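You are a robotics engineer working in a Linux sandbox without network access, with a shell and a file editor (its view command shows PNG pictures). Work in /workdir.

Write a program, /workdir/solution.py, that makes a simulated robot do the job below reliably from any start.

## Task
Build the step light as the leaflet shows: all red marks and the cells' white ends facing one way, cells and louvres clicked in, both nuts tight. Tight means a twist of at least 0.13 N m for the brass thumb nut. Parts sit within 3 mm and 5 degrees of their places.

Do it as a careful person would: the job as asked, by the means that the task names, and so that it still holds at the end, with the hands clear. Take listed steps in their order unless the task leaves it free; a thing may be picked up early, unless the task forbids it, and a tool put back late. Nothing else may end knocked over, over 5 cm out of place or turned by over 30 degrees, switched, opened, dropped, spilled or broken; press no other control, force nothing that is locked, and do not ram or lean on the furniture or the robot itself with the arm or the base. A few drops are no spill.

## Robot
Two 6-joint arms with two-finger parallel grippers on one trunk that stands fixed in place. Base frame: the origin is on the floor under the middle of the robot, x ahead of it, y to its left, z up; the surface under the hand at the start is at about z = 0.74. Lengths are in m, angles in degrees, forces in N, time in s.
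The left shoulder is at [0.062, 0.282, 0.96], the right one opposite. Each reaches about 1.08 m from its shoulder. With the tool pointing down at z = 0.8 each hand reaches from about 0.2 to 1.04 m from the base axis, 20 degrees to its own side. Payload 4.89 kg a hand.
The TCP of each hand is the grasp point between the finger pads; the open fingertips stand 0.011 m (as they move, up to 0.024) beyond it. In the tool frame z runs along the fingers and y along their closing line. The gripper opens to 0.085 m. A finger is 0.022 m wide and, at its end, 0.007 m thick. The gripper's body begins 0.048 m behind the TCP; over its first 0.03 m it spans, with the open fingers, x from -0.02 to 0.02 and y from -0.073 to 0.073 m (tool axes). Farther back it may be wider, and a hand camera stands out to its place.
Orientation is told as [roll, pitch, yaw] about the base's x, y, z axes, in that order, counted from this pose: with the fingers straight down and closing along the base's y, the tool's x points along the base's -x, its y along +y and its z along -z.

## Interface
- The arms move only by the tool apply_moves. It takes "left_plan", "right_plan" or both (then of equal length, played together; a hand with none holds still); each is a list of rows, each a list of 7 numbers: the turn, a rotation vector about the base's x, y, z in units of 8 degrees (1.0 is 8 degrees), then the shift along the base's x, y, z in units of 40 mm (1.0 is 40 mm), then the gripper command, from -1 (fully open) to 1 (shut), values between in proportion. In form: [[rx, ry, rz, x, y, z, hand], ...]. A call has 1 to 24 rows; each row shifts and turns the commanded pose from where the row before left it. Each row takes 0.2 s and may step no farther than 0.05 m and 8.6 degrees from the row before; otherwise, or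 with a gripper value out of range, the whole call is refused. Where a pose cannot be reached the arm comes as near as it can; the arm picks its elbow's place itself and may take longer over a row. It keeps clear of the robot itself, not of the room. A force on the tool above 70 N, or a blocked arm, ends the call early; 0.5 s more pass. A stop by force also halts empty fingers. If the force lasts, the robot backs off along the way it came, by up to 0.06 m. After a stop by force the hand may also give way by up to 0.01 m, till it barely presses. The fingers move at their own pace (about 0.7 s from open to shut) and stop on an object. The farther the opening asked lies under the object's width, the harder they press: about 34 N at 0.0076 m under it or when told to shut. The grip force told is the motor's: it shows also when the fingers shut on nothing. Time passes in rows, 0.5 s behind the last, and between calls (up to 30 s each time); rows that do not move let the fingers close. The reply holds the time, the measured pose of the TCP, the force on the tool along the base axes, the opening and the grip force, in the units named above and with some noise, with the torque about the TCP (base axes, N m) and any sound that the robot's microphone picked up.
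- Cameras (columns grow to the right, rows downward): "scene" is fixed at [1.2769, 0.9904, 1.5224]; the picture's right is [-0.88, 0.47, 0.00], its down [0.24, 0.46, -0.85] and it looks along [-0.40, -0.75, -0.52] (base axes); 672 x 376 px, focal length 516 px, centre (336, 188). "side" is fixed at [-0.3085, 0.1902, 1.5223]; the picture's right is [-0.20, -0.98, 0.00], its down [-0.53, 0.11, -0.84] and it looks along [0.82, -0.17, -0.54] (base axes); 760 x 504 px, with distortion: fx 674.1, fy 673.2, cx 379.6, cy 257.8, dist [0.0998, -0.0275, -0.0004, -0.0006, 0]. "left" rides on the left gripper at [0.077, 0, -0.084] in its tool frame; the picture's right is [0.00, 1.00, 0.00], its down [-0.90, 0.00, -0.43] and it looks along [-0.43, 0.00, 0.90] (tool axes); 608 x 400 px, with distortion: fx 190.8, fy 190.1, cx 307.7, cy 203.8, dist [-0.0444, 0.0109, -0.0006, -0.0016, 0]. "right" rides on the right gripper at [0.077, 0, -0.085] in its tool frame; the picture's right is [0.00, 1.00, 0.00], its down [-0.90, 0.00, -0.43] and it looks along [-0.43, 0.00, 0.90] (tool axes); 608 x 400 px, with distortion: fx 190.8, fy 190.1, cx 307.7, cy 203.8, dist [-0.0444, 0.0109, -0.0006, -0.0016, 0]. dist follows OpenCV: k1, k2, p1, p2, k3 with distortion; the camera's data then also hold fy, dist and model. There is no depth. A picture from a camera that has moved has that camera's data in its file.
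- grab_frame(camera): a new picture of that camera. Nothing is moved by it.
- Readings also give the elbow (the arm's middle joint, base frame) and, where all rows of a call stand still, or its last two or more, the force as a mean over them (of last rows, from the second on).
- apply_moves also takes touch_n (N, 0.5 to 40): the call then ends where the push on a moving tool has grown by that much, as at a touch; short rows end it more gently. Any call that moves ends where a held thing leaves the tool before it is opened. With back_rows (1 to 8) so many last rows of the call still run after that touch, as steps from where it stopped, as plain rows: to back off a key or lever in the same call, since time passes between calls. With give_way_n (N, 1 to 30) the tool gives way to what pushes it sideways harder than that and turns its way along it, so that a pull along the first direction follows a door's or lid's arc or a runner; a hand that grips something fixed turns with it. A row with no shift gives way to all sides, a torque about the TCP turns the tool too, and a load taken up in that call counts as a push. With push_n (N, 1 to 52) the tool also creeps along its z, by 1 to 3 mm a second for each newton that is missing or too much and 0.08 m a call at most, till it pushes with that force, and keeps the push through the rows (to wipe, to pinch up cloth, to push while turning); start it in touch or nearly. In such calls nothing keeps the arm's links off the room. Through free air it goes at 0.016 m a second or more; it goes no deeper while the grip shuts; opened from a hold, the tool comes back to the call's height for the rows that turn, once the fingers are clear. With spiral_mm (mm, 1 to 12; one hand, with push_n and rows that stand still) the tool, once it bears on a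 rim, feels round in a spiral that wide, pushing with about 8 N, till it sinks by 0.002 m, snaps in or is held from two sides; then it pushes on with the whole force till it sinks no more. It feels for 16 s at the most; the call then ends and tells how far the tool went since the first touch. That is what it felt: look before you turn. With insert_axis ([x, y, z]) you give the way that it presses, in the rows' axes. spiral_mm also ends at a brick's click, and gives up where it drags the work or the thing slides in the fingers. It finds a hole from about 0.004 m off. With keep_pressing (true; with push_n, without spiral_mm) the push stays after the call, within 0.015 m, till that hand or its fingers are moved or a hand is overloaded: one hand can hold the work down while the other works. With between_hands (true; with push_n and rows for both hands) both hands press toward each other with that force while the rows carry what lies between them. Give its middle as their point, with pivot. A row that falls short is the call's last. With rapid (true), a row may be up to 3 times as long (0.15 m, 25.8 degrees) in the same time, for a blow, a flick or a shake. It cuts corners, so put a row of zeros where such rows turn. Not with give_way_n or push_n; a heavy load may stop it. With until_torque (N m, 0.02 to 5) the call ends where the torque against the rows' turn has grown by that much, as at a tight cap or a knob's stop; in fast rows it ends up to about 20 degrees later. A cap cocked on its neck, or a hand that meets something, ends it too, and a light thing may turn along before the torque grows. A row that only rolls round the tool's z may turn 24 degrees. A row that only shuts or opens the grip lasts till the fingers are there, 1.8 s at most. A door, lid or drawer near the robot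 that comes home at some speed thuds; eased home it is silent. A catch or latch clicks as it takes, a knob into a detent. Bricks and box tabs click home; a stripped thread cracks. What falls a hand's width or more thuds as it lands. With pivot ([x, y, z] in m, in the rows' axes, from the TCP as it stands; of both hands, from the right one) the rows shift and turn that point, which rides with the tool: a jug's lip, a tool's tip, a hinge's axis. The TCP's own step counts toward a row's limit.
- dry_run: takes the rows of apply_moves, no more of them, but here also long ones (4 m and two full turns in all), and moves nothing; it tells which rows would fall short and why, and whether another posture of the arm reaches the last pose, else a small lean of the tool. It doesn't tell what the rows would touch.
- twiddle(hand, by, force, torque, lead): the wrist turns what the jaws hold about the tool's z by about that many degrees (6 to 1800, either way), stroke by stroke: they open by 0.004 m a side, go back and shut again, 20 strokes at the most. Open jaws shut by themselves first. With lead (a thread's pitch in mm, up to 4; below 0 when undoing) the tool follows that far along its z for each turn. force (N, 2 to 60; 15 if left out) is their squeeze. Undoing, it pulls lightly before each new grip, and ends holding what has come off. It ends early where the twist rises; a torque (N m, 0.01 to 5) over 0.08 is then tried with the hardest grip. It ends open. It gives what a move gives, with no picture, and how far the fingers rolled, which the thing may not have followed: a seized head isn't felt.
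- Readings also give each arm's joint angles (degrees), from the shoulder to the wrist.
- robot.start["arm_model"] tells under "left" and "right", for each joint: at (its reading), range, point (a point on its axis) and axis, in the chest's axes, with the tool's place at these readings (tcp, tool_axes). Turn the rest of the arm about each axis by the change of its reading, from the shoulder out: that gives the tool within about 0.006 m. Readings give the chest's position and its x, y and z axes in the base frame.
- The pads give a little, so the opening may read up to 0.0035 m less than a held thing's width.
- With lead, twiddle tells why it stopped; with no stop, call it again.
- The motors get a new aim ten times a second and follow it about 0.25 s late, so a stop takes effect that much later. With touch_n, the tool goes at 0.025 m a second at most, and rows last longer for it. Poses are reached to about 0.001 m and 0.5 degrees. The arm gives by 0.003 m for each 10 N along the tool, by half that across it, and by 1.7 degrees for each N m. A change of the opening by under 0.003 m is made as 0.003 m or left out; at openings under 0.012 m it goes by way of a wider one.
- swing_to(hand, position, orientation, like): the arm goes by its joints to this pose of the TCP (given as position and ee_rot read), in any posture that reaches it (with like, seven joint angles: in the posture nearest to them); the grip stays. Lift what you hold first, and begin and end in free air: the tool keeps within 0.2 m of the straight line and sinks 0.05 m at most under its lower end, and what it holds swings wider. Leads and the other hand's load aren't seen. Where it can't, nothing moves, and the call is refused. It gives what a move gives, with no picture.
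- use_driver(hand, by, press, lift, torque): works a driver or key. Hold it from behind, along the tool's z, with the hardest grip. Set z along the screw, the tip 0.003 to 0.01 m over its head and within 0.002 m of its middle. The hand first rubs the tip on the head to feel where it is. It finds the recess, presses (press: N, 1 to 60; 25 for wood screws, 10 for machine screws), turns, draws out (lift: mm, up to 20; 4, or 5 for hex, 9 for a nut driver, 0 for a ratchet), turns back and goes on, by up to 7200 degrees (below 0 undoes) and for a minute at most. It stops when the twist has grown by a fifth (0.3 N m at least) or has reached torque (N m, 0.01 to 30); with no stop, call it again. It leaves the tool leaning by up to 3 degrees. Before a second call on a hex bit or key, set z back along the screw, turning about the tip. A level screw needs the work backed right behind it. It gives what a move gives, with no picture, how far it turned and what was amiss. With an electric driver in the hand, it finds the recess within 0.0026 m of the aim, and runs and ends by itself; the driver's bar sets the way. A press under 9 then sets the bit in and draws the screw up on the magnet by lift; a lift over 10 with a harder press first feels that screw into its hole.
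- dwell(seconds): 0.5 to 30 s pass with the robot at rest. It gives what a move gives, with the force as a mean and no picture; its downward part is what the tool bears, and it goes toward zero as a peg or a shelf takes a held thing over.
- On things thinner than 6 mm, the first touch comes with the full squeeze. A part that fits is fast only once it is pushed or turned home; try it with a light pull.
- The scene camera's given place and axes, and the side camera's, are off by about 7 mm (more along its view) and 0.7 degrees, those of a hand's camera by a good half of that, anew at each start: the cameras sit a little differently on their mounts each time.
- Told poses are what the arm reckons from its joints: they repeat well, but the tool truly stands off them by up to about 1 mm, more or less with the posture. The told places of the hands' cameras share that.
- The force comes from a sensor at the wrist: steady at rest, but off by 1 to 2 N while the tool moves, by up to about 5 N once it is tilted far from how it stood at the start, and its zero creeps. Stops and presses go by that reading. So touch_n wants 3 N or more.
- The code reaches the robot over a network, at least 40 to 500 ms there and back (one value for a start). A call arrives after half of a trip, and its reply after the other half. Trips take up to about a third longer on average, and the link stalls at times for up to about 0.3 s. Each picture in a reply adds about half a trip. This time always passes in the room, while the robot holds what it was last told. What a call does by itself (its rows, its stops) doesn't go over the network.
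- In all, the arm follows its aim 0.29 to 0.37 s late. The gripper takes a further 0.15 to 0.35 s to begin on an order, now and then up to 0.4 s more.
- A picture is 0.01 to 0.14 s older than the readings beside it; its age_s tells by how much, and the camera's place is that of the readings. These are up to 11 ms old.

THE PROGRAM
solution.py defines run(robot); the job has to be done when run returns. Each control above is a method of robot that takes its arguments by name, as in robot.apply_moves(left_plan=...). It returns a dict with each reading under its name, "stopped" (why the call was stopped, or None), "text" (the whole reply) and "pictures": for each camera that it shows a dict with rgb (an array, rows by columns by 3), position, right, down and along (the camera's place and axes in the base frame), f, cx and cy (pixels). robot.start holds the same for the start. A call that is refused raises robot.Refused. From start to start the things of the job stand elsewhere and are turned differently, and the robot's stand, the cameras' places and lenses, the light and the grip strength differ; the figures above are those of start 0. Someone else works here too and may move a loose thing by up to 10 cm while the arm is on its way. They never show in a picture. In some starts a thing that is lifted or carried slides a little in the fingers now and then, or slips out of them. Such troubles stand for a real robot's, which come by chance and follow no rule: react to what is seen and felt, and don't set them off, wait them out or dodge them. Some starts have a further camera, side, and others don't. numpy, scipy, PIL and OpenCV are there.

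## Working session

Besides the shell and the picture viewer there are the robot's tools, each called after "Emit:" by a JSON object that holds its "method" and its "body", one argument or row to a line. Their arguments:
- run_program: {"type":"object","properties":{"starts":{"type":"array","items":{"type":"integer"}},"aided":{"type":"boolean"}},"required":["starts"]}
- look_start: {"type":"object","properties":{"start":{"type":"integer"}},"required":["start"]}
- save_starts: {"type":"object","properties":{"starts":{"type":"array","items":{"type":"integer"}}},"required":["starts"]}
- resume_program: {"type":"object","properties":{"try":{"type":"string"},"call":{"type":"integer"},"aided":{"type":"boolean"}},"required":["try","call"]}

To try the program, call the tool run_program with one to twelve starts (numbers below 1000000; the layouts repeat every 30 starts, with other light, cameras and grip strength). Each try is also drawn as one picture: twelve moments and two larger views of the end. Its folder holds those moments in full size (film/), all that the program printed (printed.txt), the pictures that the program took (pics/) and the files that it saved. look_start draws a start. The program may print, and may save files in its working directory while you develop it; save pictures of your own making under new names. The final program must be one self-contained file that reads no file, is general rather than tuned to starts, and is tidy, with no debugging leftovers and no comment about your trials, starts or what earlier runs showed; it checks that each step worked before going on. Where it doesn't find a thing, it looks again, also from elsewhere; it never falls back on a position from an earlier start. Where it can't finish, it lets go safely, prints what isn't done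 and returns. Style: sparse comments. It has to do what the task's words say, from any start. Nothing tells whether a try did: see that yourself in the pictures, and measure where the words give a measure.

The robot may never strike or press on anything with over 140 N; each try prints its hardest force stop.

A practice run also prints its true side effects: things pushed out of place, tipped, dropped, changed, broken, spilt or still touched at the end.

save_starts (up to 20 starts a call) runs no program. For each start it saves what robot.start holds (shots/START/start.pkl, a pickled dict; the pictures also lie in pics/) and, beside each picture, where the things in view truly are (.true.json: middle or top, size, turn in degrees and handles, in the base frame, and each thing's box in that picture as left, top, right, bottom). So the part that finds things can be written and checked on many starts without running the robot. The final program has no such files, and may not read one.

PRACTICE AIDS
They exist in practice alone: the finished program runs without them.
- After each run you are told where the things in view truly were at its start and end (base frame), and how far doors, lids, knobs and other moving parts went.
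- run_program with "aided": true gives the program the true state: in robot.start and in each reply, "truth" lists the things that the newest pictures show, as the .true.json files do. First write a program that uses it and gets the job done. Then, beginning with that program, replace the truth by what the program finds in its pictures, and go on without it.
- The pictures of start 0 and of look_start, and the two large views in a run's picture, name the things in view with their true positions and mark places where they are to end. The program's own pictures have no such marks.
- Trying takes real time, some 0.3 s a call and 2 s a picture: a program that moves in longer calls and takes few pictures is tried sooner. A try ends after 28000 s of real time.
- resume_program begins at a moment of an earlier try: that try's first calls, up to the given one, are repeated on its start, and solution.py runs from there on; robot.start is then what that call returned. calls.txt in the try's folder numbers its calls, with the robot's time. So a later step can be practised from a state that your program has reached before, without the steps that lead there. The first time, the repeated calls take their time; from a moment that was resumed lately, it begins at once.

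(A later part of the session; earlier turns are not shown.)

```bash
cd /workdir && wc -l src/*.py && cat src/10_base.py src/20_arm.py
```

```text
  119 src/10_base.py
  187 src/20_arm.py
  131 src/30_shot.py
  201 src/40_parts.py
  215 src/50_see.py
  187 src/60_table.py
   83 src/70_plan.py
  476 src/80_job.py
 1599 total
"""Builds the step light: cells, board, reflector, lens, cover, louvres and nuts.

Lengths are in mm and angles in degrees; poses are 4 x 4 matrices in the base frame.
A hand's frame has its origin at the TCP, z up along the fingers and the camera towards -x.
A part's frame has its origin in the middle of its underside and x towards its red mark.
"""
import functools
import itertools
import re

import cv2
import numpy as np
from scipy.spatial.transform import Rotation

TABLE = 740.0
HEADROOM = 72.0
WIDE_OPEN = 85.3
NUT_TORQUE = 0.18
FLIP = np.diag([-1.0, 1.0, -1.0])


class Trouble(Exception):
    """A step did not work."""


def pose(x=0.0, y=0.0, z=0.0, yaw=0.0, pitch=0.0, roll=0.0):
    T = np.eye(4)
    T[:3, :3] = Rotation.from_euler("xyz", [roll, pitch, yaw], degrees=True).as_matrix()
    T[:3, 3] = x, y, z
    return T


def twist(v):
    """The pose of a shift v[:3] and a rotation vector v[3:]."""
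    T = np.tile(np.eye(4), v.shape[:-1] + (1, 1))
    T[..., :3, :3] = Rotation.from_rotvec(v[..., 3:], degrees=True).as_matrix()
    T[..., :3, 3] = v[..., :3]
    return T


def untwist(T):
    return np.r_[T[:3, 3], Rotation.from_matrix(T[:3, :3]).as_rotvec(degrees=True)]


def frame(axes, origin):
    u, _, v = np.linalg.svd(np.array(axes, float).T)
    T = np.eye(4)
    T[:3, :3], T[:3, 3] = u @ v, origin
    return T


def inv(T):
    return np.linalg.inv(T)


def apply(T, points):
    return np.asarray(points, float) @ T[:3, :3].T + T[:3, 3]


def shifted(T, x=0.0, y=0.0, z=0.0):
    T = T.copy()
    T[:3, 3] += x, y, z
    return T


def wrap(angle):
    return (angle + 180.0) % 360.0 - 180.0


def lean_and_yaw(T):
    """Splits an orientation into a level rotation vector and the yaw that precedes it."""
    axis = np.cross([0.0, 0.0, 1.0], T[:3, 2])
    size = np.linalg.norm(axis)
    lean = axis / max(size, 1e-12) * np.degrees(np.arctan2(size, T[2, 2]))
    R = Rotation.from_rotvec(-lean, degrees=True).as_matrix() @ T[:3, :3]
    return lean, np.degrees(np.arctan2(R[1, 0], R[0, 0]))


def yaw_of(T):
    return lean_and_yaw(T)[1]


def tilt_of(T):
    return np.linalg.norm(lean_and_yaw(T)[0])


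def levelled(T, z):
    return pose(*T[:2, 3], z, yaw_of(T))


def apart(A, B):
    return np.linalg.norm(A[:2, 3] - B[:2, 3])


def box(x0, x1, y0, y1, z0, z1):
    return np.array([sorted((x0, x1)), sorted((y0, y1)), sorted((z0, z1))], float).T


def fingertip(opening):
    """How far the fingertips stand beyond the TCP."""
    return np.interp(opening, [0, 17, 34, 51, 60, 68, 77, 85.3], [24, 24.3, 23.1, 20.8, 18.9, 16.7, 13.9, 10.8])


def gripper_boxes(opening):
    tip, half = -fingertip(opening), opening / 2
    boxes = [box(-22, 22, -73, 73, 48, 78)]
    for s in (-1, 1):
        boxes += [box(-11, 11, s * half, s * (half + 7.5), tip, tip + 14),
                  box(-11, 11, s * half, s * (half + 14), tip + 14, tip + 38),
                  box(-20, 20, s * min(half, 12 + half / 2), s * (half + 28), tip + 38, 50)]
    return boxes


def circle(radius, z, count=8):
    angles = np.arange(count) * 2 * np.pi / count
    return np.c_[radius * np.cos(angles), radius * np.sin(angles), np.full(count, z)]


BOWL = np.vstack([circle(65, -15), circle(35, -55)])


def corners(b):
    return np.array(list(itertools.product(*b.T)))


def marks(b, spacing):
    return [np.linspace(low, high, 1 + int(np.ceil((high - low) / spacing))) for low, high in b.T]


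def lattice(b, spacing):
    return np.array(list(itertools.product(*marks(b, spacing))))


def diced(b, spacing):
    xs, ys, _ = marks(b, spacing)
    return [box(*x, *y, *b[:, 2]) for x in zip(xs, xs[1:]) for y in zip(ys, ys[1:])]


@functools.lru_cache(maxsize=None)
def hull(opening):
    """Points that fill the gripper, its camera and the wrist."""
    behind = [box(-98, -20, -20, 20, 66, 110), box(-42, 42, -42, 42, 78, 200)]
    return np.vstack([lattice(b, 12) for b in gripper_boxes(opening)] + [lattice(b, 20) for b in behind])


class Hand:
    """One arm: its reach, its moves and its camera."""

    SHOULDER_Z, UPPER_ARM, FOREARM, OFFSET, WRIST, TOOL = 960.0, 425.0, 392.0, 134.0, 100.0, 242.0
    STRETCH, ROLL_LIMIT = 812.0, 171.0

    def __init__(self, robot, name):
        self.robot, self.name = robot, name
        self.side = 1 if name == "left" else -1
        start = robot.start
        model = start["arm_model"][name]
        chest = frame(start["chest axes"], 1000 * np.array(start["chest position"]))
        self.shoulder = np.r_[apply(chest, 1000 * np.array(model["point"][0]))[:2], self.SHOULDER_Z]
        self.home = pose(340, 470 * self.side, 1100)
        self.clicks = 0
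        self.note(start)
        self.aim = chest @ frame(FLIP @ model["tool_axes"], np.zeros(3))
        self.aim[:3, 3] = self.at[:3, 3]
        self.mount = inv(self.aim) @ camera_pose(start["pictures"][name])
        self.lens_fix = np.eye(4)
        self.calibrated = False
        self.asked = WIDE_OPEN
        self.load = self.grip = None

    def note(self, reply):
        roll, pitch, yaw = reply[self.name + "_ee_rot"]
        self.at = pose(*1000 * np.array(reply[self.name + "_position"]), yaw, pitch, roll)
        self.opening = 1000 * reply[self.name + "_gripper_width"]
        self.clicks += bool(re.search("heard:.*(snap|click)", reply["text"]))
        return reply

    def inward(self, T):
        """The level direction from a pose to the shoulder."""
        way = (self.shoulder - T[:3, 3]) * [1, 1, 0]
        return way / np.linalg.norm(way)

    def wrist_joints(self, T):
        """The arm's heading, the way from the wrist's first joint to its second, and the forearm's end."""
        wrist = T[:3, 3] + self.TOOL * T[:3, 2] - self.shoulder
        radius = max(np.hypot(*wrist[:2]), self.OFFSET)
        heading = np.arctan2(wrist[1], wrist[0]) + self.side * np.arcsin(self.OFFSET / radius)
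        normal = np.array([-np.sin(heading), np.cos(heading), 0.0])
        outward = np.cross(normal, T[:3, 2])
        outward /= np.linalg.norm(outward)
        first = wrist - self.WRIST * outward
        return heading, outward, first - normal * (first @ normal)

    def posture(self, T):
        """For a pose: how far the arm is stretched, the wrist's roll, and the arm's heading."""
        heading, outward, end = self.wrist_joints(T)
        roll = np.arctan2(-outward @ T[:3, 1], outward @ T[:3, 0])
        return np.linalg.norm(end), np.degrees(roll), np.degrees(heading)

    def reaches(self, T, spare=0.0):
        stretch, roll, _ = self.posture(T)
        return 170 < stretch < self.STRETCH - spare and abs(roll) < self.ROLL_LIMIT - spare

    def body(self, T, opening):
        """Points of the hand and round the wrist and forearm, for a pose within reach."""
        heading, outward, end = self.wrist_joints(T)
        stretch = np.linalg.norm(end)
        bend = np.arccos(min(1, (self.UPPER_ARM ** 2 + stretch ** 2 - self.FOREARM ** 2) / (2 * self.UPPER_ARM * stretch)))
        rise = np.arcsin(end[2] / stretch) + bend
        elbow = self.UPPER_ARM * np.array([np.cos(rise) * np.cos(heading), np.cos(rise) * np.sin(heading), np.sin(rise)])
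        wrist = T[:3, 3] + self.TOOL * T[:3, 2]
        middles = np.vstack([wrist, wrist - self.WRIST * outward, self.shoulder + np.linspace(end, elbow, 5)])
        return np.vstack([apply(T, hull(round(opening))), (middles[:, None] + BOWL).reshape(-1, 3)])

    def line(self, start, goal, step=36.0, turn=7.5):
        """Poses along a straight line; the yaw goes the way that the wrist allows."""
        ends = []
        for T in (start, goal):
            lean, yaw = lean_and_yaw(T)
            _, roll, heading = self.posture(T)
            ends.append(np.r_[T[:3, 3], lean @ pose(yaw=yaw)[:3, :3], heading + roll + wrap(yaw - heading - roll)])
        change = ends[1] - ends[0]
        angle = np.hypot(np.linalg.norm(change[3:6]), change[6])
        rows = int(np.ceil(max(np.linalg.norm(change[:3]) / step, angle / turn, 1e-6)))
        pace = np.ones(1) if rows == 1 else np.r_[0.5, np.ones(rows - 1), 0.5]
        between = ends[0] + np.outer(np.cumsum(pace) / pace.sum(), change)
        return [pose(*v[:3], yaw=v[6]) @ twist(np.r_[0, 0, 0, v[3:6]]) for v in between]

    def follow(self, poses, **options):
        """Plays the poses as rows; returns why it was stopped, if it was."""
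        grip = float(np.clip(1 - 2 * self.asked / WIDE_OPEN, -1, 1))
        for first in range(0, len(poses), 24):
            chain = [self.aim] + poses[first:first + 24]
            rows = []
            for A, B in zip(chain, chain[1:]):
                turn = Rotation.from_matrix(B[:3, :3] @ A[:3, :3].T).as_rotvec(degrees=True)
                rows.append([*map(float, turn / 8), *map(float, (B[:3, 3] - A[:3, 3]) / 40), grip])
            reply = self.note(self.robot.apply_moves(**{self.name + "_plan": rows}, **options))
            self.aim = chain[-1]
            if reply["stopped"] or "out of reach" in reply["text"]:
                self.aim = self.at.copy()
                if self.load and "left the tool" in reply["text"]:
                    raise Trouble(f"the {self.load.kind.name} has slipped out of the fingers")
                return reply["stopped"] or "out of reach"
        return None

    def glide(self, poses):
        """Moves through free air and comes to rest."""
        stop = self.follow(poses + poses[-1:] * 2)
        self.aim = self.at.copy()
        if stop:
            raise Trouble(f"the {self.name} hand was stopped: {stop}")

    def feel(self, goal, force, step, first=()):
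        """Moves towards the goal until it pushes with the force; returns whether it came to that."""
        start = first[-1] if first else self.aim
        return bool(self.follow([*first, *self.line(start, goal, step, 2.0)], touch_n=force))

    def ease(self):
        """Takes the push off."""
        self.follow([self.at.copy()] * 2)

    def set_fingers(self, opening):
        self.asked = opening
        self.follow([self.aim] * 2)

    def holding(self):
        return -5 < self.opening - self.grip.width < 2.5

    def raised(self, T):
        """The pose, lifted until hand and load pass over the parts on the table."""
        low = apply(T, np.vstack([hull(round(min(self.opening, self.asked))), self.load_points()]))[:, 2].min()
        return shifted(T, z=max(0, TABLE + HEADROOM - low))

    def load_points(self):
        return apply(self.load.in_hand, lattice(self.load.kind.boxes[0], 25)) if self.load else np.zeros((0, 3))

    def drawn_in(self, T, limit=160):
        """The pose, drawn towards the shoulder until it is within reach."""
        for by in range(0, limit, 5):
            U = shifted(T, *by * self.inward(T))
            if self.reaches(U, 3):
                return U
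        return None

    def trim(self, goal):
        """Lines the hand's axis up with the goal. Steps come in whole mm, so the rest is made on a slant."""
        rise = 14
        for _ in range(3):
            miss = untwist(inv(self.at) @ goal)
            if np.hypot(*miss[:2]) < 0.25 and abs(miss[3:]).max() < 0.33:
                return
            turned = self.at @ twist(np.r_[0, 0, 0, np.round(2 * miss[3:]) / 2])
            x, y = (inv(turned) @ goal)[:2, 3]
            lean = twist(np.r_[0, 0, 0, np.round(2 * np.degrees([y - round(y), round(x) - x]) / rise) / 2, 0])
            above = turned @ pose(round(x), round(y), rise)
            below = above @ lean @ pose(z=-rise)
            self.aim = self.at.copy()
            self.glide(self.line(self.aim, turned) + [above, above @ lean, below, below @ inv(lean)])

    def twiddle(self, **options):
        reply = self.note(self.robot.twiddle(hand=self.name, **options))
        self.aim, self.asked = self.at.copy(), self.opening
        return reply

    def look(self):
        return Shot(self.robot.grab_frame(camera=self.name)["pictures"][self.name], self)
```

```bash
cd /workdir && cat src/30_shot.py src/40_parts.py
```

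```text
PLAN_FOCAL, PLAN_HALF = 190.0, 380


def camera_pose(picture):
    return frame([picture["right"], picture["down"], picture["along"]], 1000 * np.array(picture["position"]))


def blocked(eye, points, solids, slack=1.0):
    """Which of the points lie behind one of the solids, each a pose and its boxes."""
    hidden = np.zeros(len(points), bool)
    for T, boxes in solids:
        back = inv(T)
        start = apply(back, eye)
        rays = (apply(back, points) - start).astype(np.float32)
        stop = 1 - slack / np.linalg.norm(rays, axis=1)
        slope = 1 / np.where(rays == 0, np.float32(1e-9), rays).T
        for low, high in boxes:
            a = (low - start).astype(np.float32)[:, None] * slope
            b = (high - start).astype(np.float32)[:, None] * slope
            enter, leave = np.minimum(a, b).max(0), np.maximum(a, b).min(0)
            hidden |= (enter < leave) & (enter < stop) & (leave > 0)
    return hidden


def grown(boxes, by):
    return [b + np.outer([-1, 1], by) for b in boxes]


class Shot:
    """A picture of a hand's camera, with its colours taken relative to the table's wood."""

    def __init__(self, picture, hand):
        self.hand, self.opening = hand, hand.opening
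        self.tool = camera_pose(picture) @ inv(hand.mount)
        self.tool[:3, 3] = hand.at[:3, 3]
        self.focal = np.array([picture["f"], picture.get("fy", picture["f"])])
        self.centre = np.array([picture["cx"], picture["cy"]]) - 0.5
        self.dist = picture.get("dist", np.zeros(5))
        rgb = picture["rgb"].astype(np.float32)
        logs = np.log(cv2.GaussianBlur(rgb, (0, 0), 0.7) + 5)
        tone = np.dstack([logs[..., 0] - logs[..., 1], logs[..., 2] - logs[..., 1], logs.mean(2)])
        warmth = tone[..., 0] - tone[..., 1]
        wood = (warmth > 0.35) & (tone[..., 0] > 0.03) & (tone[..., 2] > 3.7)
        usual = np.median(tone[wood], axis=0) if wood.sum() > 500 else np.float32([0.2, -0.33, 4.7])
        local = usual
        for blur in (16, 7):
            wood = (abs(tone - local) < [0.05, 0.09, 0.7]).all(2) & (abs(tone - usual) < [0.07, 0.13, 1.0]).all(2)
            sums = np.dstack([tone * wood[..., None], wood]).astype(np.float32)
            sums = cv2.resize(sums, None, fx=0.25, fy=0.25, interpolation=cv2.INTER_AREA)
            sums = cv2.resize(cv2.GaussianBlur(sums, (0, 0), blur), tone.shape[1::-1])
            local = (sums[..., :3] + 0.03 * local) / (sums[..., 3:] + 0.03)
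        self.tone = (tone - local).astype(np.float32)
        gain = np.exp([0.2 - usual[0], 0.0, -0.33 - usual[1]]) * 120 / np.exp(usual[2])
        self.rgb = rgb * gain.astype(np.float32)
        self.carried = [(self.tool @ hand.load.in_hand, hand.load.kind)] if hand.load else []
        self.plan_view = None

    @property
    def camera(self):
        return self.tool @ self.hand.mount @ self.hand.lens_fix

    def project(self, points, camera=None):
        q = apply(inv(self.camera if camera is None else camera), points)
        x, y = np.clip(q[:, :2].T / np.maximum(q[:, 2], 1e-3), -2.5, 2.5)
        k1, k2, p1, p2, k3 = self.dist
        r2 = x * x + y * y
        bulge = 1 + r2 * (k1 + r2 * (k2 + r2 * k3))
        u = x * bulge + 2 * p1 * x * y + p2 * (r2 + 2 * x * x)
        v = y * bulge + p1 * (r2 + 2 * y * y) + 2 * p2 * x * y
        return np.c_[u, v] * self.focal + self.centre

    def sees(self, points, solids=(), margin=2.0):
        pixels = self.project(points)
        rows, columns = self.rgb.shape[:2]
        inside = (pixels > 4).all(1) & (pixels < [columns - 5, rows - 50]).all(1)
        own = (self.tool, grown(gripper_boxes(self.opening), margin))
        inside[inside] = ~blocked(self.camera[:3, 3], points[inside], [own, *solids])
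        return inside

    def materials(self):
        """The picture redrawn as from straight above: a map for each material, and one of what is seen."""
        if self.plan_view is None:
            hidden = np.zeros(self.rgb.shape[:2], np.uint8)
            for T, boxes in [(self.tool, gripper_boxes(self.opening))] + [(U, kind.boxes) for U, kind in self.carried]:
                for b in grown(boxes, 3):
                    cv2.fillConvexPoly(hidden, cv2.convexHull(self.project(apply(T, corners(b))).astype(np.int32)), 1)
            hidden[[0, 1, -2, -1]] = hidden[:, [0, 1, -2, -1]] = hidden[-55:] = 1
            lens = np.array([[self.focal[0], 0, self.centre[0]], [0, self.focal[1], self.centre[1]], [0, 0, 1]])
            upright = np.array([[PLAN_FOCAL, 0, PLAN_HALF], [0, PLAN_FOCAL, PLAN_HALF], [0, 0, 1.0]])
            turn = np.diag([1.0, -1.0, -1.0]) @ self.camera[:3, :3]
            size = (2 * PLAN_HALF + 1,) * 2
            pixels = np.dstack(cv2.initUndistortRectifyMap(lens, np.array(self.dist), turn, upright, size, cv2.CV_32F))
            pixels = np.nan_to_num(pixels).clip(-9, 9999)
            seen = 1 - sample(hidden, pixels, cv2.INTER_NEAREST).astype(np.float32)
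            seen[[0, -1]] = seen[:, [0, -1]] = 0
            self.plan_view = {name: m * seen for name, m in materials_of(sample(self.tone, pixels)).items()}
            self.plan_view["seen"] = seen
        return self.plan_view

    def plan_index(self, x, y, z):
        eye = self.camera[:3, 3]
        scale = np.float32(PLAN_FOCAL / np.maximum(eye[2] - z, 20))
        column = ((x - np.float32(eye[0])) * scale + (PLAN_HALF + 0.5)).astype(np.int32).clip(0, 2 * PLAN_HALF)
        row = ((np.float32(eye[1]) - y) * scale + (PLAN_HALF + 0.5)).astype(np.int32).clip(0, 2 * PLAN_HALF)
        return row * (2 * PLAN_HALF + 1) + column


def ramp(value, zero, one):
    return np.clip((value - zero) / (one - zero), 0, 1)


def materials_of(tone):
    red, blue, light = np.moveaxis(tone, -1, 0)
    wood = ramp(abs(red), 0.13, 0.06) * ramp(abs(blue), 0.2, 0.1)
    grey = ramp(abs(red + 0.18), 0.2, 0.1) * ramp(abs(blue - 0.29), 0.22, 0.11)
    found = dict(wood=wood * ramp(light, -1.1, -0.7), grey=grey,
                 white=grey * ramp(light, -0.25, 0.1),
                 paper=ramp(abs(red + 0.15), 0.14, 0.08) * ramp(blue, 0.08, 0.16) * ramp(light, -0.6, -0.25),
                 black=ramp(light, 0.1, -0.35) * ramp(blue, 0.03, 0.17) * ramp(red, -0.5, -0.35),
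                 green=ramp(red, -0.22, -0.38) * ramp(blue, 0.32, 0.2),
                 blue=ramp(red, -0.22, -0.36) * ramp(blue, 0.3, 0.42),
                 red=ramp(red, 0.03, 0.25) * ramp(blue, -0.05, 0.08),
                 brass=ramp(blue, -0.15, -0.35) * ramp(abs(red - 0.05), 0.3, 0.2))
    return {name: m.astype(np.float32) for name, m in found.items()}


def sample(image, pixels, how=cv2.INTER_LINEAR):
    pixels = pixels.astype(np.float32)
    return cv2.remap(image, pixels[..., 0], pixels[..., 1], how, borderMode=cv2.BORDER_REPLICATE)


# Colour mixes that rise across an edge, going out of the named material.
OUT_OF_GREY, OUT_OF_GREEN, OUT_OF_RED = (1, 0, -1), (1, -1, 0), (-1, 1, 0)
OUT_OF_BLACK, OUT_OF_WHITE, OUT_OF_BRASS, INTO_HOLE = (0.4, 0.4, 0.4), (0.5, 0, -1.5), (-0.8, 0, 1.4), (-0.5, -0.5, -0.5)


def edge(a, b, outward, mix, spacing=3.0):
    """Samples along an edge; each row holds a point, the tangent, the way out and the colour mix."""
    a, b = np.array(a, float), np.array(b, float)
    length = np.linalg.norm(b - a)
    count = max(2, int(length / spacing))
    points = a + np.outer(np.linspace(0.8 / length, 1 - 0.8 / length, count), b - a)
    return np.c_[points, np.tile(np.r_[(b - a) / length, outward, mix], (count, 1))]


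def polygon(corners, z, mix, spacing=3.0):
    """The edges of a level polygon; going round it anticlockwise, the way out is to the right."""
    pairs = zip(corners, corners[1:] + corners[:1])
    return np.vstack([edge((*a, z), (*b, z), (b[1] - a[1], a[0] - b[0], 0), mix, spacing) for a, b in pairs])


def oblong(x, y):
    return [(-x, -y), (x, -y), (x, y), (-x, y)]


def hole(x, y, z, radius, mix=INTO_HOLE, count=12):
    c, s = np.cos(np.arange(count) * 2 * np.pi / count), np.sin(np.arange(count) * 2 * np.pi / count)
    zero = 0 * c
    return np.c_[x + radius * c, y + radius * s, z + zero, -s, c, zero, -c, -s, zero, np.tile(mix, (count, 1))]


def box_outline(b, eye, mix, spacing=3.0):
    """The edges of a box that lie on its silhouette."""
    rows = []
    for i, j, k in ((0, 1, 2), (1, 2, 0), (2, 0, 1)):
        for sj, sk in itertools.product((0, 1), repeat=2):
            facing = [(eye[axis] - b[s, axis]) * (2 * s - 1) > 0 for axis, s in ((j, sj), (k, sk))]
            if facing[0] != facing[1]:
                ends, outward = np.zeros((2, 3)), np.zeros(3)
                ends[:, i], ends[:, j], ends[:, k] = b[:, i], b[sj, j], b[sk, k]
                outward[[j, k]] = 2 * sj - 1, 2 * sk - 1
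                rows.append(edge(*ends, outward, mix, spacing))
    return np.vstack(rows)


def drum_outline(start, end, radius, eye, mix, spacing=2.0, ends=("cap", "cap")):
    """The silhouette of a cylinder; each end is a cap, a seam on its surface or None."""
    start, end = np.array(start, float), np.array(end, float)
    axis = (end - start) / np.linalg.norm(end - start)
    towards = eye - start - axis * ((eye - start) @ axis)
    distance = max(np.linalg.norm(towards), 1e-6)
    towards, rows = towards / distance, [np.zeros((0, 12))]
    across = np.cross(axis, towards)
    limit = np.arccos(min(1, radius / distance))
    if distance > radius:
        for s in (-1, 1):
            out = np.cos(limit) * towards + s * np.sin(limit) * across
            rows.append(edge(start + radius * out, end + radius * out, out, mix, spacing))
    for centre, way, style in ((start, -axis, ends[0]), (end, axis, ends[1])):
        for angle in np.arange(-np.pi, np.pi, spacing / radius):
            out = np.cos(angle) * towards + np.sin(angle) * across
            if style == "seam" and abs(angle) < limit - 0.3:
                rows.append(np.r_[centre + radius * out, np.cross(axis, out), way, mix])
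            elif style == "cap" and (abs(angle) < limit) != ((eye - centre) @ way > 0):
                rows.append(np.r_[centre + radius * out, np.cross(axis, out), out + way, mix])
    return np.vstack(rows)


def housing_edges(eye):
    rows = box_outline(box(-112, 112, -29, 29, 0, 18), eye, OUT_OF_GREY)
    return rows[(rows[:, 0] < 91) | ((rows[:, 0] > 111.5) & (abs(rows[:, 1]) < 25))]


def rim_edges(eye):
    rows = housing_edges(eye)
    return rows[rows[:, 2] > 17.9]


def cover_edges(eye):
    s = np.sign(eye[0])
    return np.vstack([polygon(oblong(111.6, 28.6), 30, OUT_OF_GREY), hole(100.9 * s, 0, 30, 3.7, OUT_OF_GREY),
                      edge((70 * s, -14, 30), (70 * s, 14, 30), (-s, 0, 0), OUT_OF_GREY),
                      polygon([(74, -10.3), (86.8, 0), (74, 10.3)], 30, OUT_OF_RED)])


def plate_edges(thickness, mix):
    return lambda eye: box_outline(box(-93, 93, -18, 18, 0, thickness), eye, mix)


def reflector_edges(eye):
    return polygon(oblong(93, 18), 10, OUT_OF_WHITE)


def cell_edges(eye):
    return np.vstack([drum_outline((-25, 0, 7), (10.5, 0, 7), 7, eye, OUT_OF_GREEN, 1.5, ("cap", "seam")),
                      drum_outline((10.5, 0, 7), (23.3, 0, 7), 7, eye, OUT_OF_GREY, 1.5, (None, "cap"))])


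def louvre_edges(eye):
    rows = box_outline(box(-10, 10, -27, 27, 0, 10.5), eye, OUT_OF_BLACK, 1.5)
    rows = rows[(abs(rows[:, 1]) > 17) | ((rows[:, 0] < -9) & (rows[:, 2] > 10))]
    return np.vstack([rows, hole(0, -21.5, 10.5, 2.6), hole(0, 21.5, 10.5, 2.6)])


def nut_edges(eye):
    return np.vstack([drum_outline((0, 0, 0), (0, 0, 12), 10.8, eye, OUT_OF_BRASS, 1.5), hole(0, 0, 12, 3.2)])


def spots(xs, ys, z):
    return np.array([(x, y, z) for x in xs for y in ys], float)


def fence(x, y, z, along=7, across=2):
    """Spots round an oblong."""
    return np.vstack([spots(np.linspace(-x + 6, x - 6, along), (-y, y), z),
                      spots((-x, x), np.linspace(-y / 2, y / 2, across), z)])


class Grip:
    """How a part is held: its width there, the fingertips' height over its underside, and how much higher will do."""

    def __init__(self, width, tips, leeway, shifts=(0,), lean=0, yaws=(0, 180)):
        self.width, self.tips, self.leeway, self.shifts, self.lean, self.yaws = width, tips, leeway, shifts, lean, yaws


class Kind:
    """A kind of thing. Its looks are groups of spots with the material that they show (or with "-", don't).

    Its hints are rings of spots with the least share of a material; they tell where to search.
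    It is put into the assembly with the first of its grips.
    """

    def __init__(self, name, size, looks=(), edges=None, grips=(), boxes=None, hints=None, period=360, lies_at=0.0, rolls=False):
        self.name, self.size, self.looks, self.edges, self.grips = name, np.array(size, float), looks, edges, grips
        self.period, self.lies_at, self.rolls, self.long = period, lies_at, rolls, size[0] > 100
        self.boxes = boxes or [box(-size[0] / 2, size[0] / 2, -size[1] / 2, size[1] / 2, 0, size[2])]
        self.hints = hints or [(name, circle(min(size[:2]) / 2.5, points[0, 2]), 0.34) for name, points in looks[:1]]

    def turns(self, T):
        """The poses in which the part looks the same."""
        return [T @ pose(yaw=yaw) for yaw in range(0, 360, self.period or 30)]


def plate(name, thickness, material, edges, tips, leeway):
    looks = [(material, np.vstack([fence(88, 14, thickness, 9), spots((-72, -36, 0, 36, 72), (0,), thickness)])),
             ("-" + material, spots(np.linspace(-80, 80, 7), (-25, 25), thickness / 2)),
             ("-" + material, spots((-100, 100), (-10, 0, 10), thickness / 2)),
             (material, spots((-80, 80), (-10, 0, 10), thickness))]
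    grips = [Grip(36, tips, leeway, shifts=(0, -20, 20, -36, 36), lean=20), Grip(36, tips, leeway, shifts=(-58, 58))]
    return Kind(name, (186, 36, thickness), looks, edges, grips, period=180, lies_at=10.0)


CLEARING = ("wood", circle(70, 0, 16), 0.27)
HOUSING = Kind("housing", (224, 58, 18),
               [("-wood", fence(108, 25, 14, 11)), ("wood", spots(np.linspace(-100, 100, 9), (-38, 38), 9)),
                ("wood", spots((-122, 122), (-20, -10, 10, 20), 9)), ("grey", spots(np.linspace(-100, 80, 7), (-25, 25), 14)),
                ("red", np.vstack([spots((100,), (-20, -13, 13, 20), 4), spots((98, 106), (-27.5, 27.5), 18)]))],
               housing_edges, [Grip(58, 4, 5, shifts=(0, -20, 20))],
               boxes=[box(-112, 112, -29, 29, 0, 18), box(-92, 92, -10, 10, 0, 23)]
               + [box(s * x0, s * x1, -r, r, 0, z) for s in (-1, 1) for x0, x1, r, z in ((84, 107, 5.5, 44), (98, 104, 3, 58))],
               hints=[("-wood", circle(23, 14), 0.34), CLEARING])
RIM = Kind("rim", HOUSING.size, edges=rim_edges, boxes=HOUSING.boxes)
COVER = Kind("cover", (224, 58, 30),
             [("grey", np.vstack([fence(107, 23, 30, 11), spots((-90, -80, 93), (-12, 12), 30)])),
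              ("-grey", np.vstack([spots(np.linspace(-100, 100, 7), (-35, 35), 30), spots((-118, 118), (-15, 15), 30)])),
              ("-grey", spots((-36, 0, 36), (-9, 0, 9), 27)), ("red", spots((77, 80), (-2.5, 2.5), 30))],
             cover_edges, [Grip(58, 14, 7, shifts=(0, -15, 15, -30, 30), lean=15)],
             hints=[("grey", circle(23, 30), 0.34), CLEARING])
BOARD = plate("board", 2.0, "green", plate_edges(2, OUT_OF_GREEN), -5.0, 6.7)
REFLECTOR = plate("reflector", 10.0, "white", reflector_edges, -4.0, 10)
LENS = plate("lens", 6.0, "blue", plate_edges(6, OUT_OF_GREY), -2.5, 6)
CELL = Kind("cell", (50, 14, 14),
            [("green", spots(np.linspace(-21, 8, 5), (-3.5, 0, 3.5), 9)), ("grey", spots((15, 18, 21), (-3, 0, 3), 9)),
             ("-green", fence(31, 11.5, 7, 6)), ("-grey", spots((15, 21), (-12, 12), 7))],
            cell_edges, [Grip(14, 2.5, 3), Grip(49, 2.5, 4, shifts=(0, -7, 7), yaws=(90, 270))], lies_at=6.0, rolls=True)
LOUVRE = Kind("louvre", (20, 54, 10.5),
              [("black", np.vstack([spots((-6, -1), (-22, -11, 0, 11, 22), 9), spots((6,), (-22, 22), 9)])),
               ("wood", np.vstack([spots((-17, 17), (-22, -8, 8, 22), 5), spots((-5, 5), (-34, 34), 5)])),
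               ("red", spots((7.5,), (-11, -4, 4, 11), 4))],
              louvre_edges, [Grip(54, 2.0, 4), Grip(20, 1.5, 5, shifts=(-21, 21), yaws=(90, 270))])
NUT = Kind("nut", (22, 22, 12), [("brass", circle(7, 10)), ("-brass", circle(16.5, 6, 10)), ("wood", circle(21, 6, 10))],
           nut_edges, [Grip(22, 2.5, 4)], period=0)
CELL_REST = Kind("cell rest", (70, 120, 4))
PLATE_REST = Kind("plate rest", (130, 195, 10), boxes=[box(-65, 65, -97, 97, 0, 3)] + [box(x - 4, x + 4, -97, 97, 0, 9.5) for x in (-58, 58)])

# The leaflet's frame lies in the middle of its foot, with y towards where it leans.
LEAFLET_RUN, LEAFLET_TOP = 193.0, 265.0
SLOPE = np.array([0, LEAFLET_RUN, LEAFLET_TOP]) / LEAFLET_TOP


def on_leaflet(xs, heights):
    return np.array([(x, 0, 0) + z * SLOPE for x in xs for z in heights])


LEAFLET = Kind("leaflet", (420, LEAFLET_RUN, LEAFLET_TOP),
               [("paper", on_leaflet(np.linspace(-195, 195, 9), (7,))), ("wood", spots(np.linspace(-195, 195, 9), (-12,), 0)),
                ("paper", on_leaflet((-200, 200), (15, 45, 90, 150, 210))), ("-paper", on_leaflet((-224, 224), (8, 25, 45))),
                ("wood", on_leaflet((-224, 224), (4, 15))), ("-wood", on_leaflet((-140, 0, 140), (40, 100, 160, 220)))],
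               boxes=[box(-215, 215, z * SLOPE[1] - 3, LEAFLET_RUN + 10, z, z + 15) for z in np.arange(0, LEAFLET_TOP, 15)],
               hints=[("paper", circle(14, 7), 0.15), ("wood", circle(14, 0), 0.2)])
```

```bash
cd /workdir && cat src/50_see.py
```

```text
def share(material, points, shots, poses):
    """How many of the spots show the material, from 0 to 1, for each of the poses."""
    x, y, z = np.moveaxis(np.float32(poses[..., :3, :]) @ np.float32(np.c_[points, np.ones(len(points))].T), -2, 0)
    found = seen = 0.0
    for shot in shots:
        index = shot.plan_index(x, y, z)
        found = found + shot.materials()[material.lstrip("-")].ravel()[index].sum(-1)
        seen = seen + shot.materials()["seen"].ravel()[index].sum(-1)
    if material[0] == "-":
        found = seen - found
    doubt = 0.35 * np.maximum(len(points) - seen, 0)
    return (found + 0.3 * doubt) / (seen + doubt)


def placings(x, y, z, yaws):
    """Level poses for each place (rows) and yaw (columns)."""
    poses = np.tile(np.float32(twist(np.outer(yaws, [0, 0, 0, 0, 0, 1]))), (len(x), 1, 1, 1))
    poses[..., 0, 3], poses[..., 1, 3], poses[..., 2, 3] = x[:, None], y[:, None], z
    return poses


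def likeness(kind, shots, poses, clutter=0.0):
    """How well the pictures fit the part in each pose. With clutter, what lies round it counts for less."""
    score = 1.0
    for k, (material, points) in enumerate(kind.looks):
        floor = clutter if k and (material == "wood" or material[0] == "-") else 0.0
        score = score * (floor + (1 - floor) * share(material, points, shots, poses)) ** (0.5 if material == "red" else 1)
    return score ** (3 / len(kind.looks))


def search(kind, shots, centre, radius, z, most=1, least=0.3, clutter=0.0):
    """The likeliest level poses of the kind within the radius, as (likeness, pose), the best first."""
    step = max(2.0, min(kind.size[:2].min() / 6, 12))
    x, y = [g.ravel() + c for g, c in zip(np.meshgrid(*[np.arange(-radius, radius + 1, step)] * 2), centre)]
    keep = np.hypot(x - centre[0], y - centre[1]) <= radius
    for material, points, enough in kind.hints:
        keep[keep] = share(material, points, shots, placings(x[keep], y[keep], z, [0]))[:, 0] > enough
    x, y = x[keep], y[keep]
    turn = min(12.0, np.degrees(2.5 * step / kind.size[:2].max()))
    yaws = np.arange(0, max(kind.period, 1), turn)
    if not len(x):
        return []
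    scores = np.vstack([likeness(kind, shots, placings(x[k:k + 400], y[k:k + 400], z, yaws), clutter) for k in range(0, len(x), 400)])
    best, found = scores.max(1), []
    for _ in range(most + 2):
        i = best.argmax()
        if best[i] < 0.5 * least:
            break
        fx, fy = [g.ravel() + c for g, c in zip(np.meshgrid(*[np.linspace(-step, step, 7)] * 2), (x[i], y[i]))]
        fine_yaws = yaws[scores[i].argmax()] + (np.linspace(-turn, turn, 9) if kind.period else np.zeros(1))
        fine = likeness(kind, shots, placings(fx, fy, z, fine_yaws), clutter)
        weight = np.maximum(fine - 0.93 * fine.max(), 1e-12)
        weight /= weight.sum()
        if fine.max() >= least:
            found.append((fine.max(), pose(weight.sum(1) @ fx, weight.sum(1) @ fy, z, weight.sum(0) @ fine_yaws)))
        best[np.hypot(x - x[i], y - y[i]) < max(kind.size[:2].min(), kind.size[:2].max() / 2)] = 0
    return sorted(found, key=lambda f: -f[0])[:most]


def settle(kind, shots, T):
    """The likeliest pose near a guess, at any height and slant, as (likeness, pose)."""
    middle, random = pose(z=kind.size[2] / 2), np.random.default_rng(0)
    mean, spread = np.zeros(6), np.diag(np.square([6, 6, 6, 0.01 if kind.rolls else 12, 12, 8]))
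    for _ in range(14):
        tries = random.multivariate_normal(mean, spread, 600)
        poses = T @ middle @ twist(tries) @ inv(middle)
        scores = likeness(kind, shots, poses, 0.5) * poses[:, 2, 2] * (poses[:, 2, 3] > TABLE - 2)
        best = tries[scores.argsort()[-70:]]
        mean, spread = best.mean(0), 0.4 * spread + 0.6 * np.cov(best.T)
    return np.sort(scores)[-70], T @ middle @ twist(mean) @ inv(middle)


def search_askew(kind, shots, centre, radius):
    """Where pictures from different sides show the kind, however it has fallen, as (likeness, pose), the best first."""
    rough = [f for z in range(0, 55, 6) for f in search(kind, shots, centre, radius, TABLE + z, 5, 0.15, 0.5)]
    found = []
    for _, T in sorted(rough, key=lambda f: -f[0]):
        if len(found) < 8 and all(apart(T, U) > 16 for _, U in found):
            found.append(settle(kind, shots, T))
    return sorted(found, key=lambda f: -f[0])


class EdgeView:
    """A part's edges as one picture should show them, and the picture's gradients across them."""

    def __init__(self, kind, T, shot, solids, span):
        self.shot = shot
        rows = kind.edges(apply(inv(T), shot.camera[:3, 3]))
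        carried = [(U, grown(load.boxes, 1.5)) for U, load in shot.carried if load is not kind]
        rows = rows[shot.sees(apply(T, rows[:, :3]), [(T, kind.boxes[1:]), *solids, *carried])]
        self.points, self.count = rows[:, :3], len(rows)
        if not self.count:
            return
        self.pixels = shot.project(apply(T, self.points))
        along = shot.project(apply(T, self.points + 0.1 * rows[:, 3:6])) - self.pixels
        along /= np.linalg.norm(along, axis=1, keepdims=True) + 1e-9
        outward = shot.project(apply(T, self.points + 0.01 * rows[:, 6:9])) - self.pixels
        self.normal = along[:, ::-1] * [1, -1]
        self.normal *= np.where((self.normal * outward).sum(1) < 0, -1, 1)[:, None]
        steps = np.arange(-span - 0.75, span + 0.76, 0.25)
        across = self.pixels[:, None] + steps[:, None] * self.normal[:, None]
        colours = sum(sample(shot.rgb, across + k * along[:, None], cv2.INTER_CUBIC) for k in (-1, 0, 1)) / 3
        profile = np.einsum("nsc,nc->ns", colours, rows[:, 9:12])
        self.rise = cv2.GaussianBlur(profile[:, 6:] - profile[:, :-6], (0, 1), 1.2)
        self.steps = steps[3:-3]

    def offsets(self, T, camera=None):
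        """How far each sample would lie from where it was laid, along its normal."""
        return ((self.shot.project(apply(T, self.points), camera) - self.pixels) * self.normal).sum(1)

    def slopes(self, T):
        return np.stack([(self.offsets(T @ twist(0.01 * e)) - self.offsets(T)) / 0.01 for e in np.eye(6)], 1)

    def camera_slopes(self, T):
        return np.stack([(self.offsets(T, self.shot.camera @ twist(0.01 * e)) - self.offsets(T)) / 0.01 for e in np.eye(6)], 1)

    def match(self, width):
        """The offset of the edge found for each sample, and its weight."""
        rise, i = self.rise, np.arange(self.count)
        peak = (rise[:, 1:-1] >= rise[:, :-2]) & (rise[:, 1:-1] > rise[:, 2:])
        k = 1 + (peak * np.maximum(rise, 0)[:, 1:-1] * np.exp(-0.5 * (self.steps[1:-1] / width) ** 2)).argmax(1)
        a, b, c = rise[i, k - 1], rise[i, k], rise[i, k + 1]
        offset = self.steps[k] + 0.25 * np.clip(0.5 * (a - c) / np.minimum(a - 2 * b + c, -1e-6), -1, 1)
        return offset, ramp(b, 3, 14) * peak[i, k - 1]


class Fit:
    """A part's pose from its edges. Spread is how far the guess may be off in each of the part's six freedoms."""

    def __init__(self, kind, guess, shots, spread, solids=(), sweep=None):
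        self.pose, self.support, self.count, self.error = guess, 0.0, 0, np.array(spread, float)
        lay = lambda span: [v for v in (EdgeView(kind, self.pose, s, solids, span) for s in shots) if v.count]
        if sweep is not None:
            self.sweep(lay(16), sweep)
        stiffness, fringe = np.diag(1 / np.r_[spread, 0.15] ** 2), 0.0
        for width in (2.5, 1.8, 1.2, 1.0, 0.8, 0.8):
            self.views = lay(np.ceil(2 * width))
            if not self.views:
                return
            slopes = np.vstack([np.c_[v.slopes(self.pose), np.ones(v.count)] for v in self.views])
            offset, strength = np.hstack([v.match(width) for v in self.views])
            state = np.r_[untwist(inv(guess) @ self.pose), 0.0]
            change = np.r_[np.zeros(6), fringe]
            for _ in range(4):
                miss = offset - slopes @ change
                weight = strength / (1 + (miss / (0.45 * width)) ** 2) / 0.5 ** 2
                normal = slopes.T @ (slopes * weight[:, None]) + stiffness
                change = np.linalg.solve(normal, slopes.T @ (weight * offset) - stiffness @ state)
            self.pose, fringe = self.pose @ twist(change[:6]), change[6]
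        self.count = len(miss)
        self.support = float(np.mean((abs(miss) < 0.8) * np.sqrt(strength)))
        self.error = np.sqrt(np.diag(np.linalg.inv(normal)))[:6]

    def sweep(self, views, ranges):
        """Tries a grid of poses round the guess and keeps the one whose edges rise most."""
        if not views:
            return
        slopes = np.vstack([v.slopes(self.pose) for v in views])
        rise = np.vstack([np.sqrt(ramp(v.rise, 3, 40)) for v in views])
        counts = np.clip(np.ceil(np.array(ranges) * np.percentile(abs(slopes), 90, axis=0)), 0, 10).astype(int)
        grid = np.array(list(itertools.product(*[np.linspace(-r, r, 2 * n + 1) if n else [0] for r, n in zip(ranges, counts)])))
        index = np.rint((grid @ slopes.T - views[0].steps[0]) * 4).astype(int).clip(0, rise.shape[1] - 1)
        self.pose = self.pose @ twist(grid[rise[np.arange(len(rise)), index].sum(1).argmax()])


ON_TABLE = (3.0, 3.0, 0.01, 0.01, 0.01, 4.0)
CALIBRATION_VIEWS = [pose(20, 0, 100), pose(60, 0, 170), pose(30, 60, 95), pose(10, -50, 95, pitch=-20),
                     pose(0, 70, 100, yaw=90), pose(0, -70, 100, yaw=-90)]


def fit_askew(kind, guess, shots, solids):
    """Fits a part in all its freedoms, and lays it level where it nearly is."""
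    spread = (3.0, 3.0, 3.0, 0.01 if kind.rolls else 5.0, 5.0, 4.0)
    fit = Fit(kind, guess, shots, spread, solids, sweep=(2, 2, 3, 0, 0, 2))
    heights = apply(fit.pose, corners(kind.boxes[0])[::2])[:, 2]
    if np.ptp(heights) > 2.0 and heights.mean() > TABLE + 0.8:
        return fit
    z = next((z for z in (TABLE, TABLE + kind.lies_at) if abs(heights.mean() - z) < 1.2), max(TABLE, heights.mean()))
    return Fit(kind, levelled(fit.pose, z), shots, ON_TABLE, solids)


def calibrate(hand, thing, guess, shots, solids):
    """Finds how the hand's camera truly sits, and where a part lies, from pictures of it. Returns whether they agree."""
    kind, T, fringe = thing.kind, guess, 0.0
    stiffness = np.diag(1 / np.array([30, 30, 0.01, 0.01, 0.01, 30, 4, 4, 4, 0.6, 0.6, 0.6, 0.15]) ** 2)
    loose = (4.0, 4.0, 4.0, 0.6, 0.6, 4.0)
    seen = [Fit(kind, T, [shot], loose, solids, sweep=(6, 6, 4, 0, 0, 2)) for shot in shots]
    targets = [(view, view.offsets(fit.pose)) for fit in seen if fit.support > 0.5 for view in fit.views]
    if len(targets) < 4:
        return False
    for width in (None, None, 1.2, 1.0, 0.8, 0.8):
        if width:
            views = [v for v in (EdgeView(kind, T, shot, solids, 3) for shot in shots) if v.count]
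            offset, strength = np.hstack([v.match(width) for v in views])
        else:
            views = [view for view, _ in targets]
            offset = np.hstack([found - view.offsets(T) for view, found in targets])
            strength = np.ones(len(offset))
        slopes = np.vstack([np.c_[v.slopes(T), v.camera_slopes(T), np.ones(v.count)] for v in views])
        state = np.r_[untwist(inv(guess) @ T), untwist(hand.lens_fix), 0.0]
        change = np.r_[np.zeros(12), fringe]
        for _ in range(6):
            miss = offset - slopes @ change
            weight = strength / (1 + (miss / (0.45 * (width or 3))) ** 2) / 0.5 ** 2
            normal = slopes.T @ (slopes * weight[:, None]) + stiffness
            change = np.linalg.solve(normal, slopes.T @ (weight * offset) - stiffness @ state)
        T, hand.lens_fix, fringe = T @ twist(change[:6]), hand.lens_fix @ twist(change[6:12]), change[12]
    hand.calibrated = np.mean((abs(miss) < 0.8) * np.sqrt(strength)) > 0.6
    if hand.calibrated:
        thing.pose = T
    else:
        hand.lens_fix = np.eye(4)
    return hand.calibrated
```

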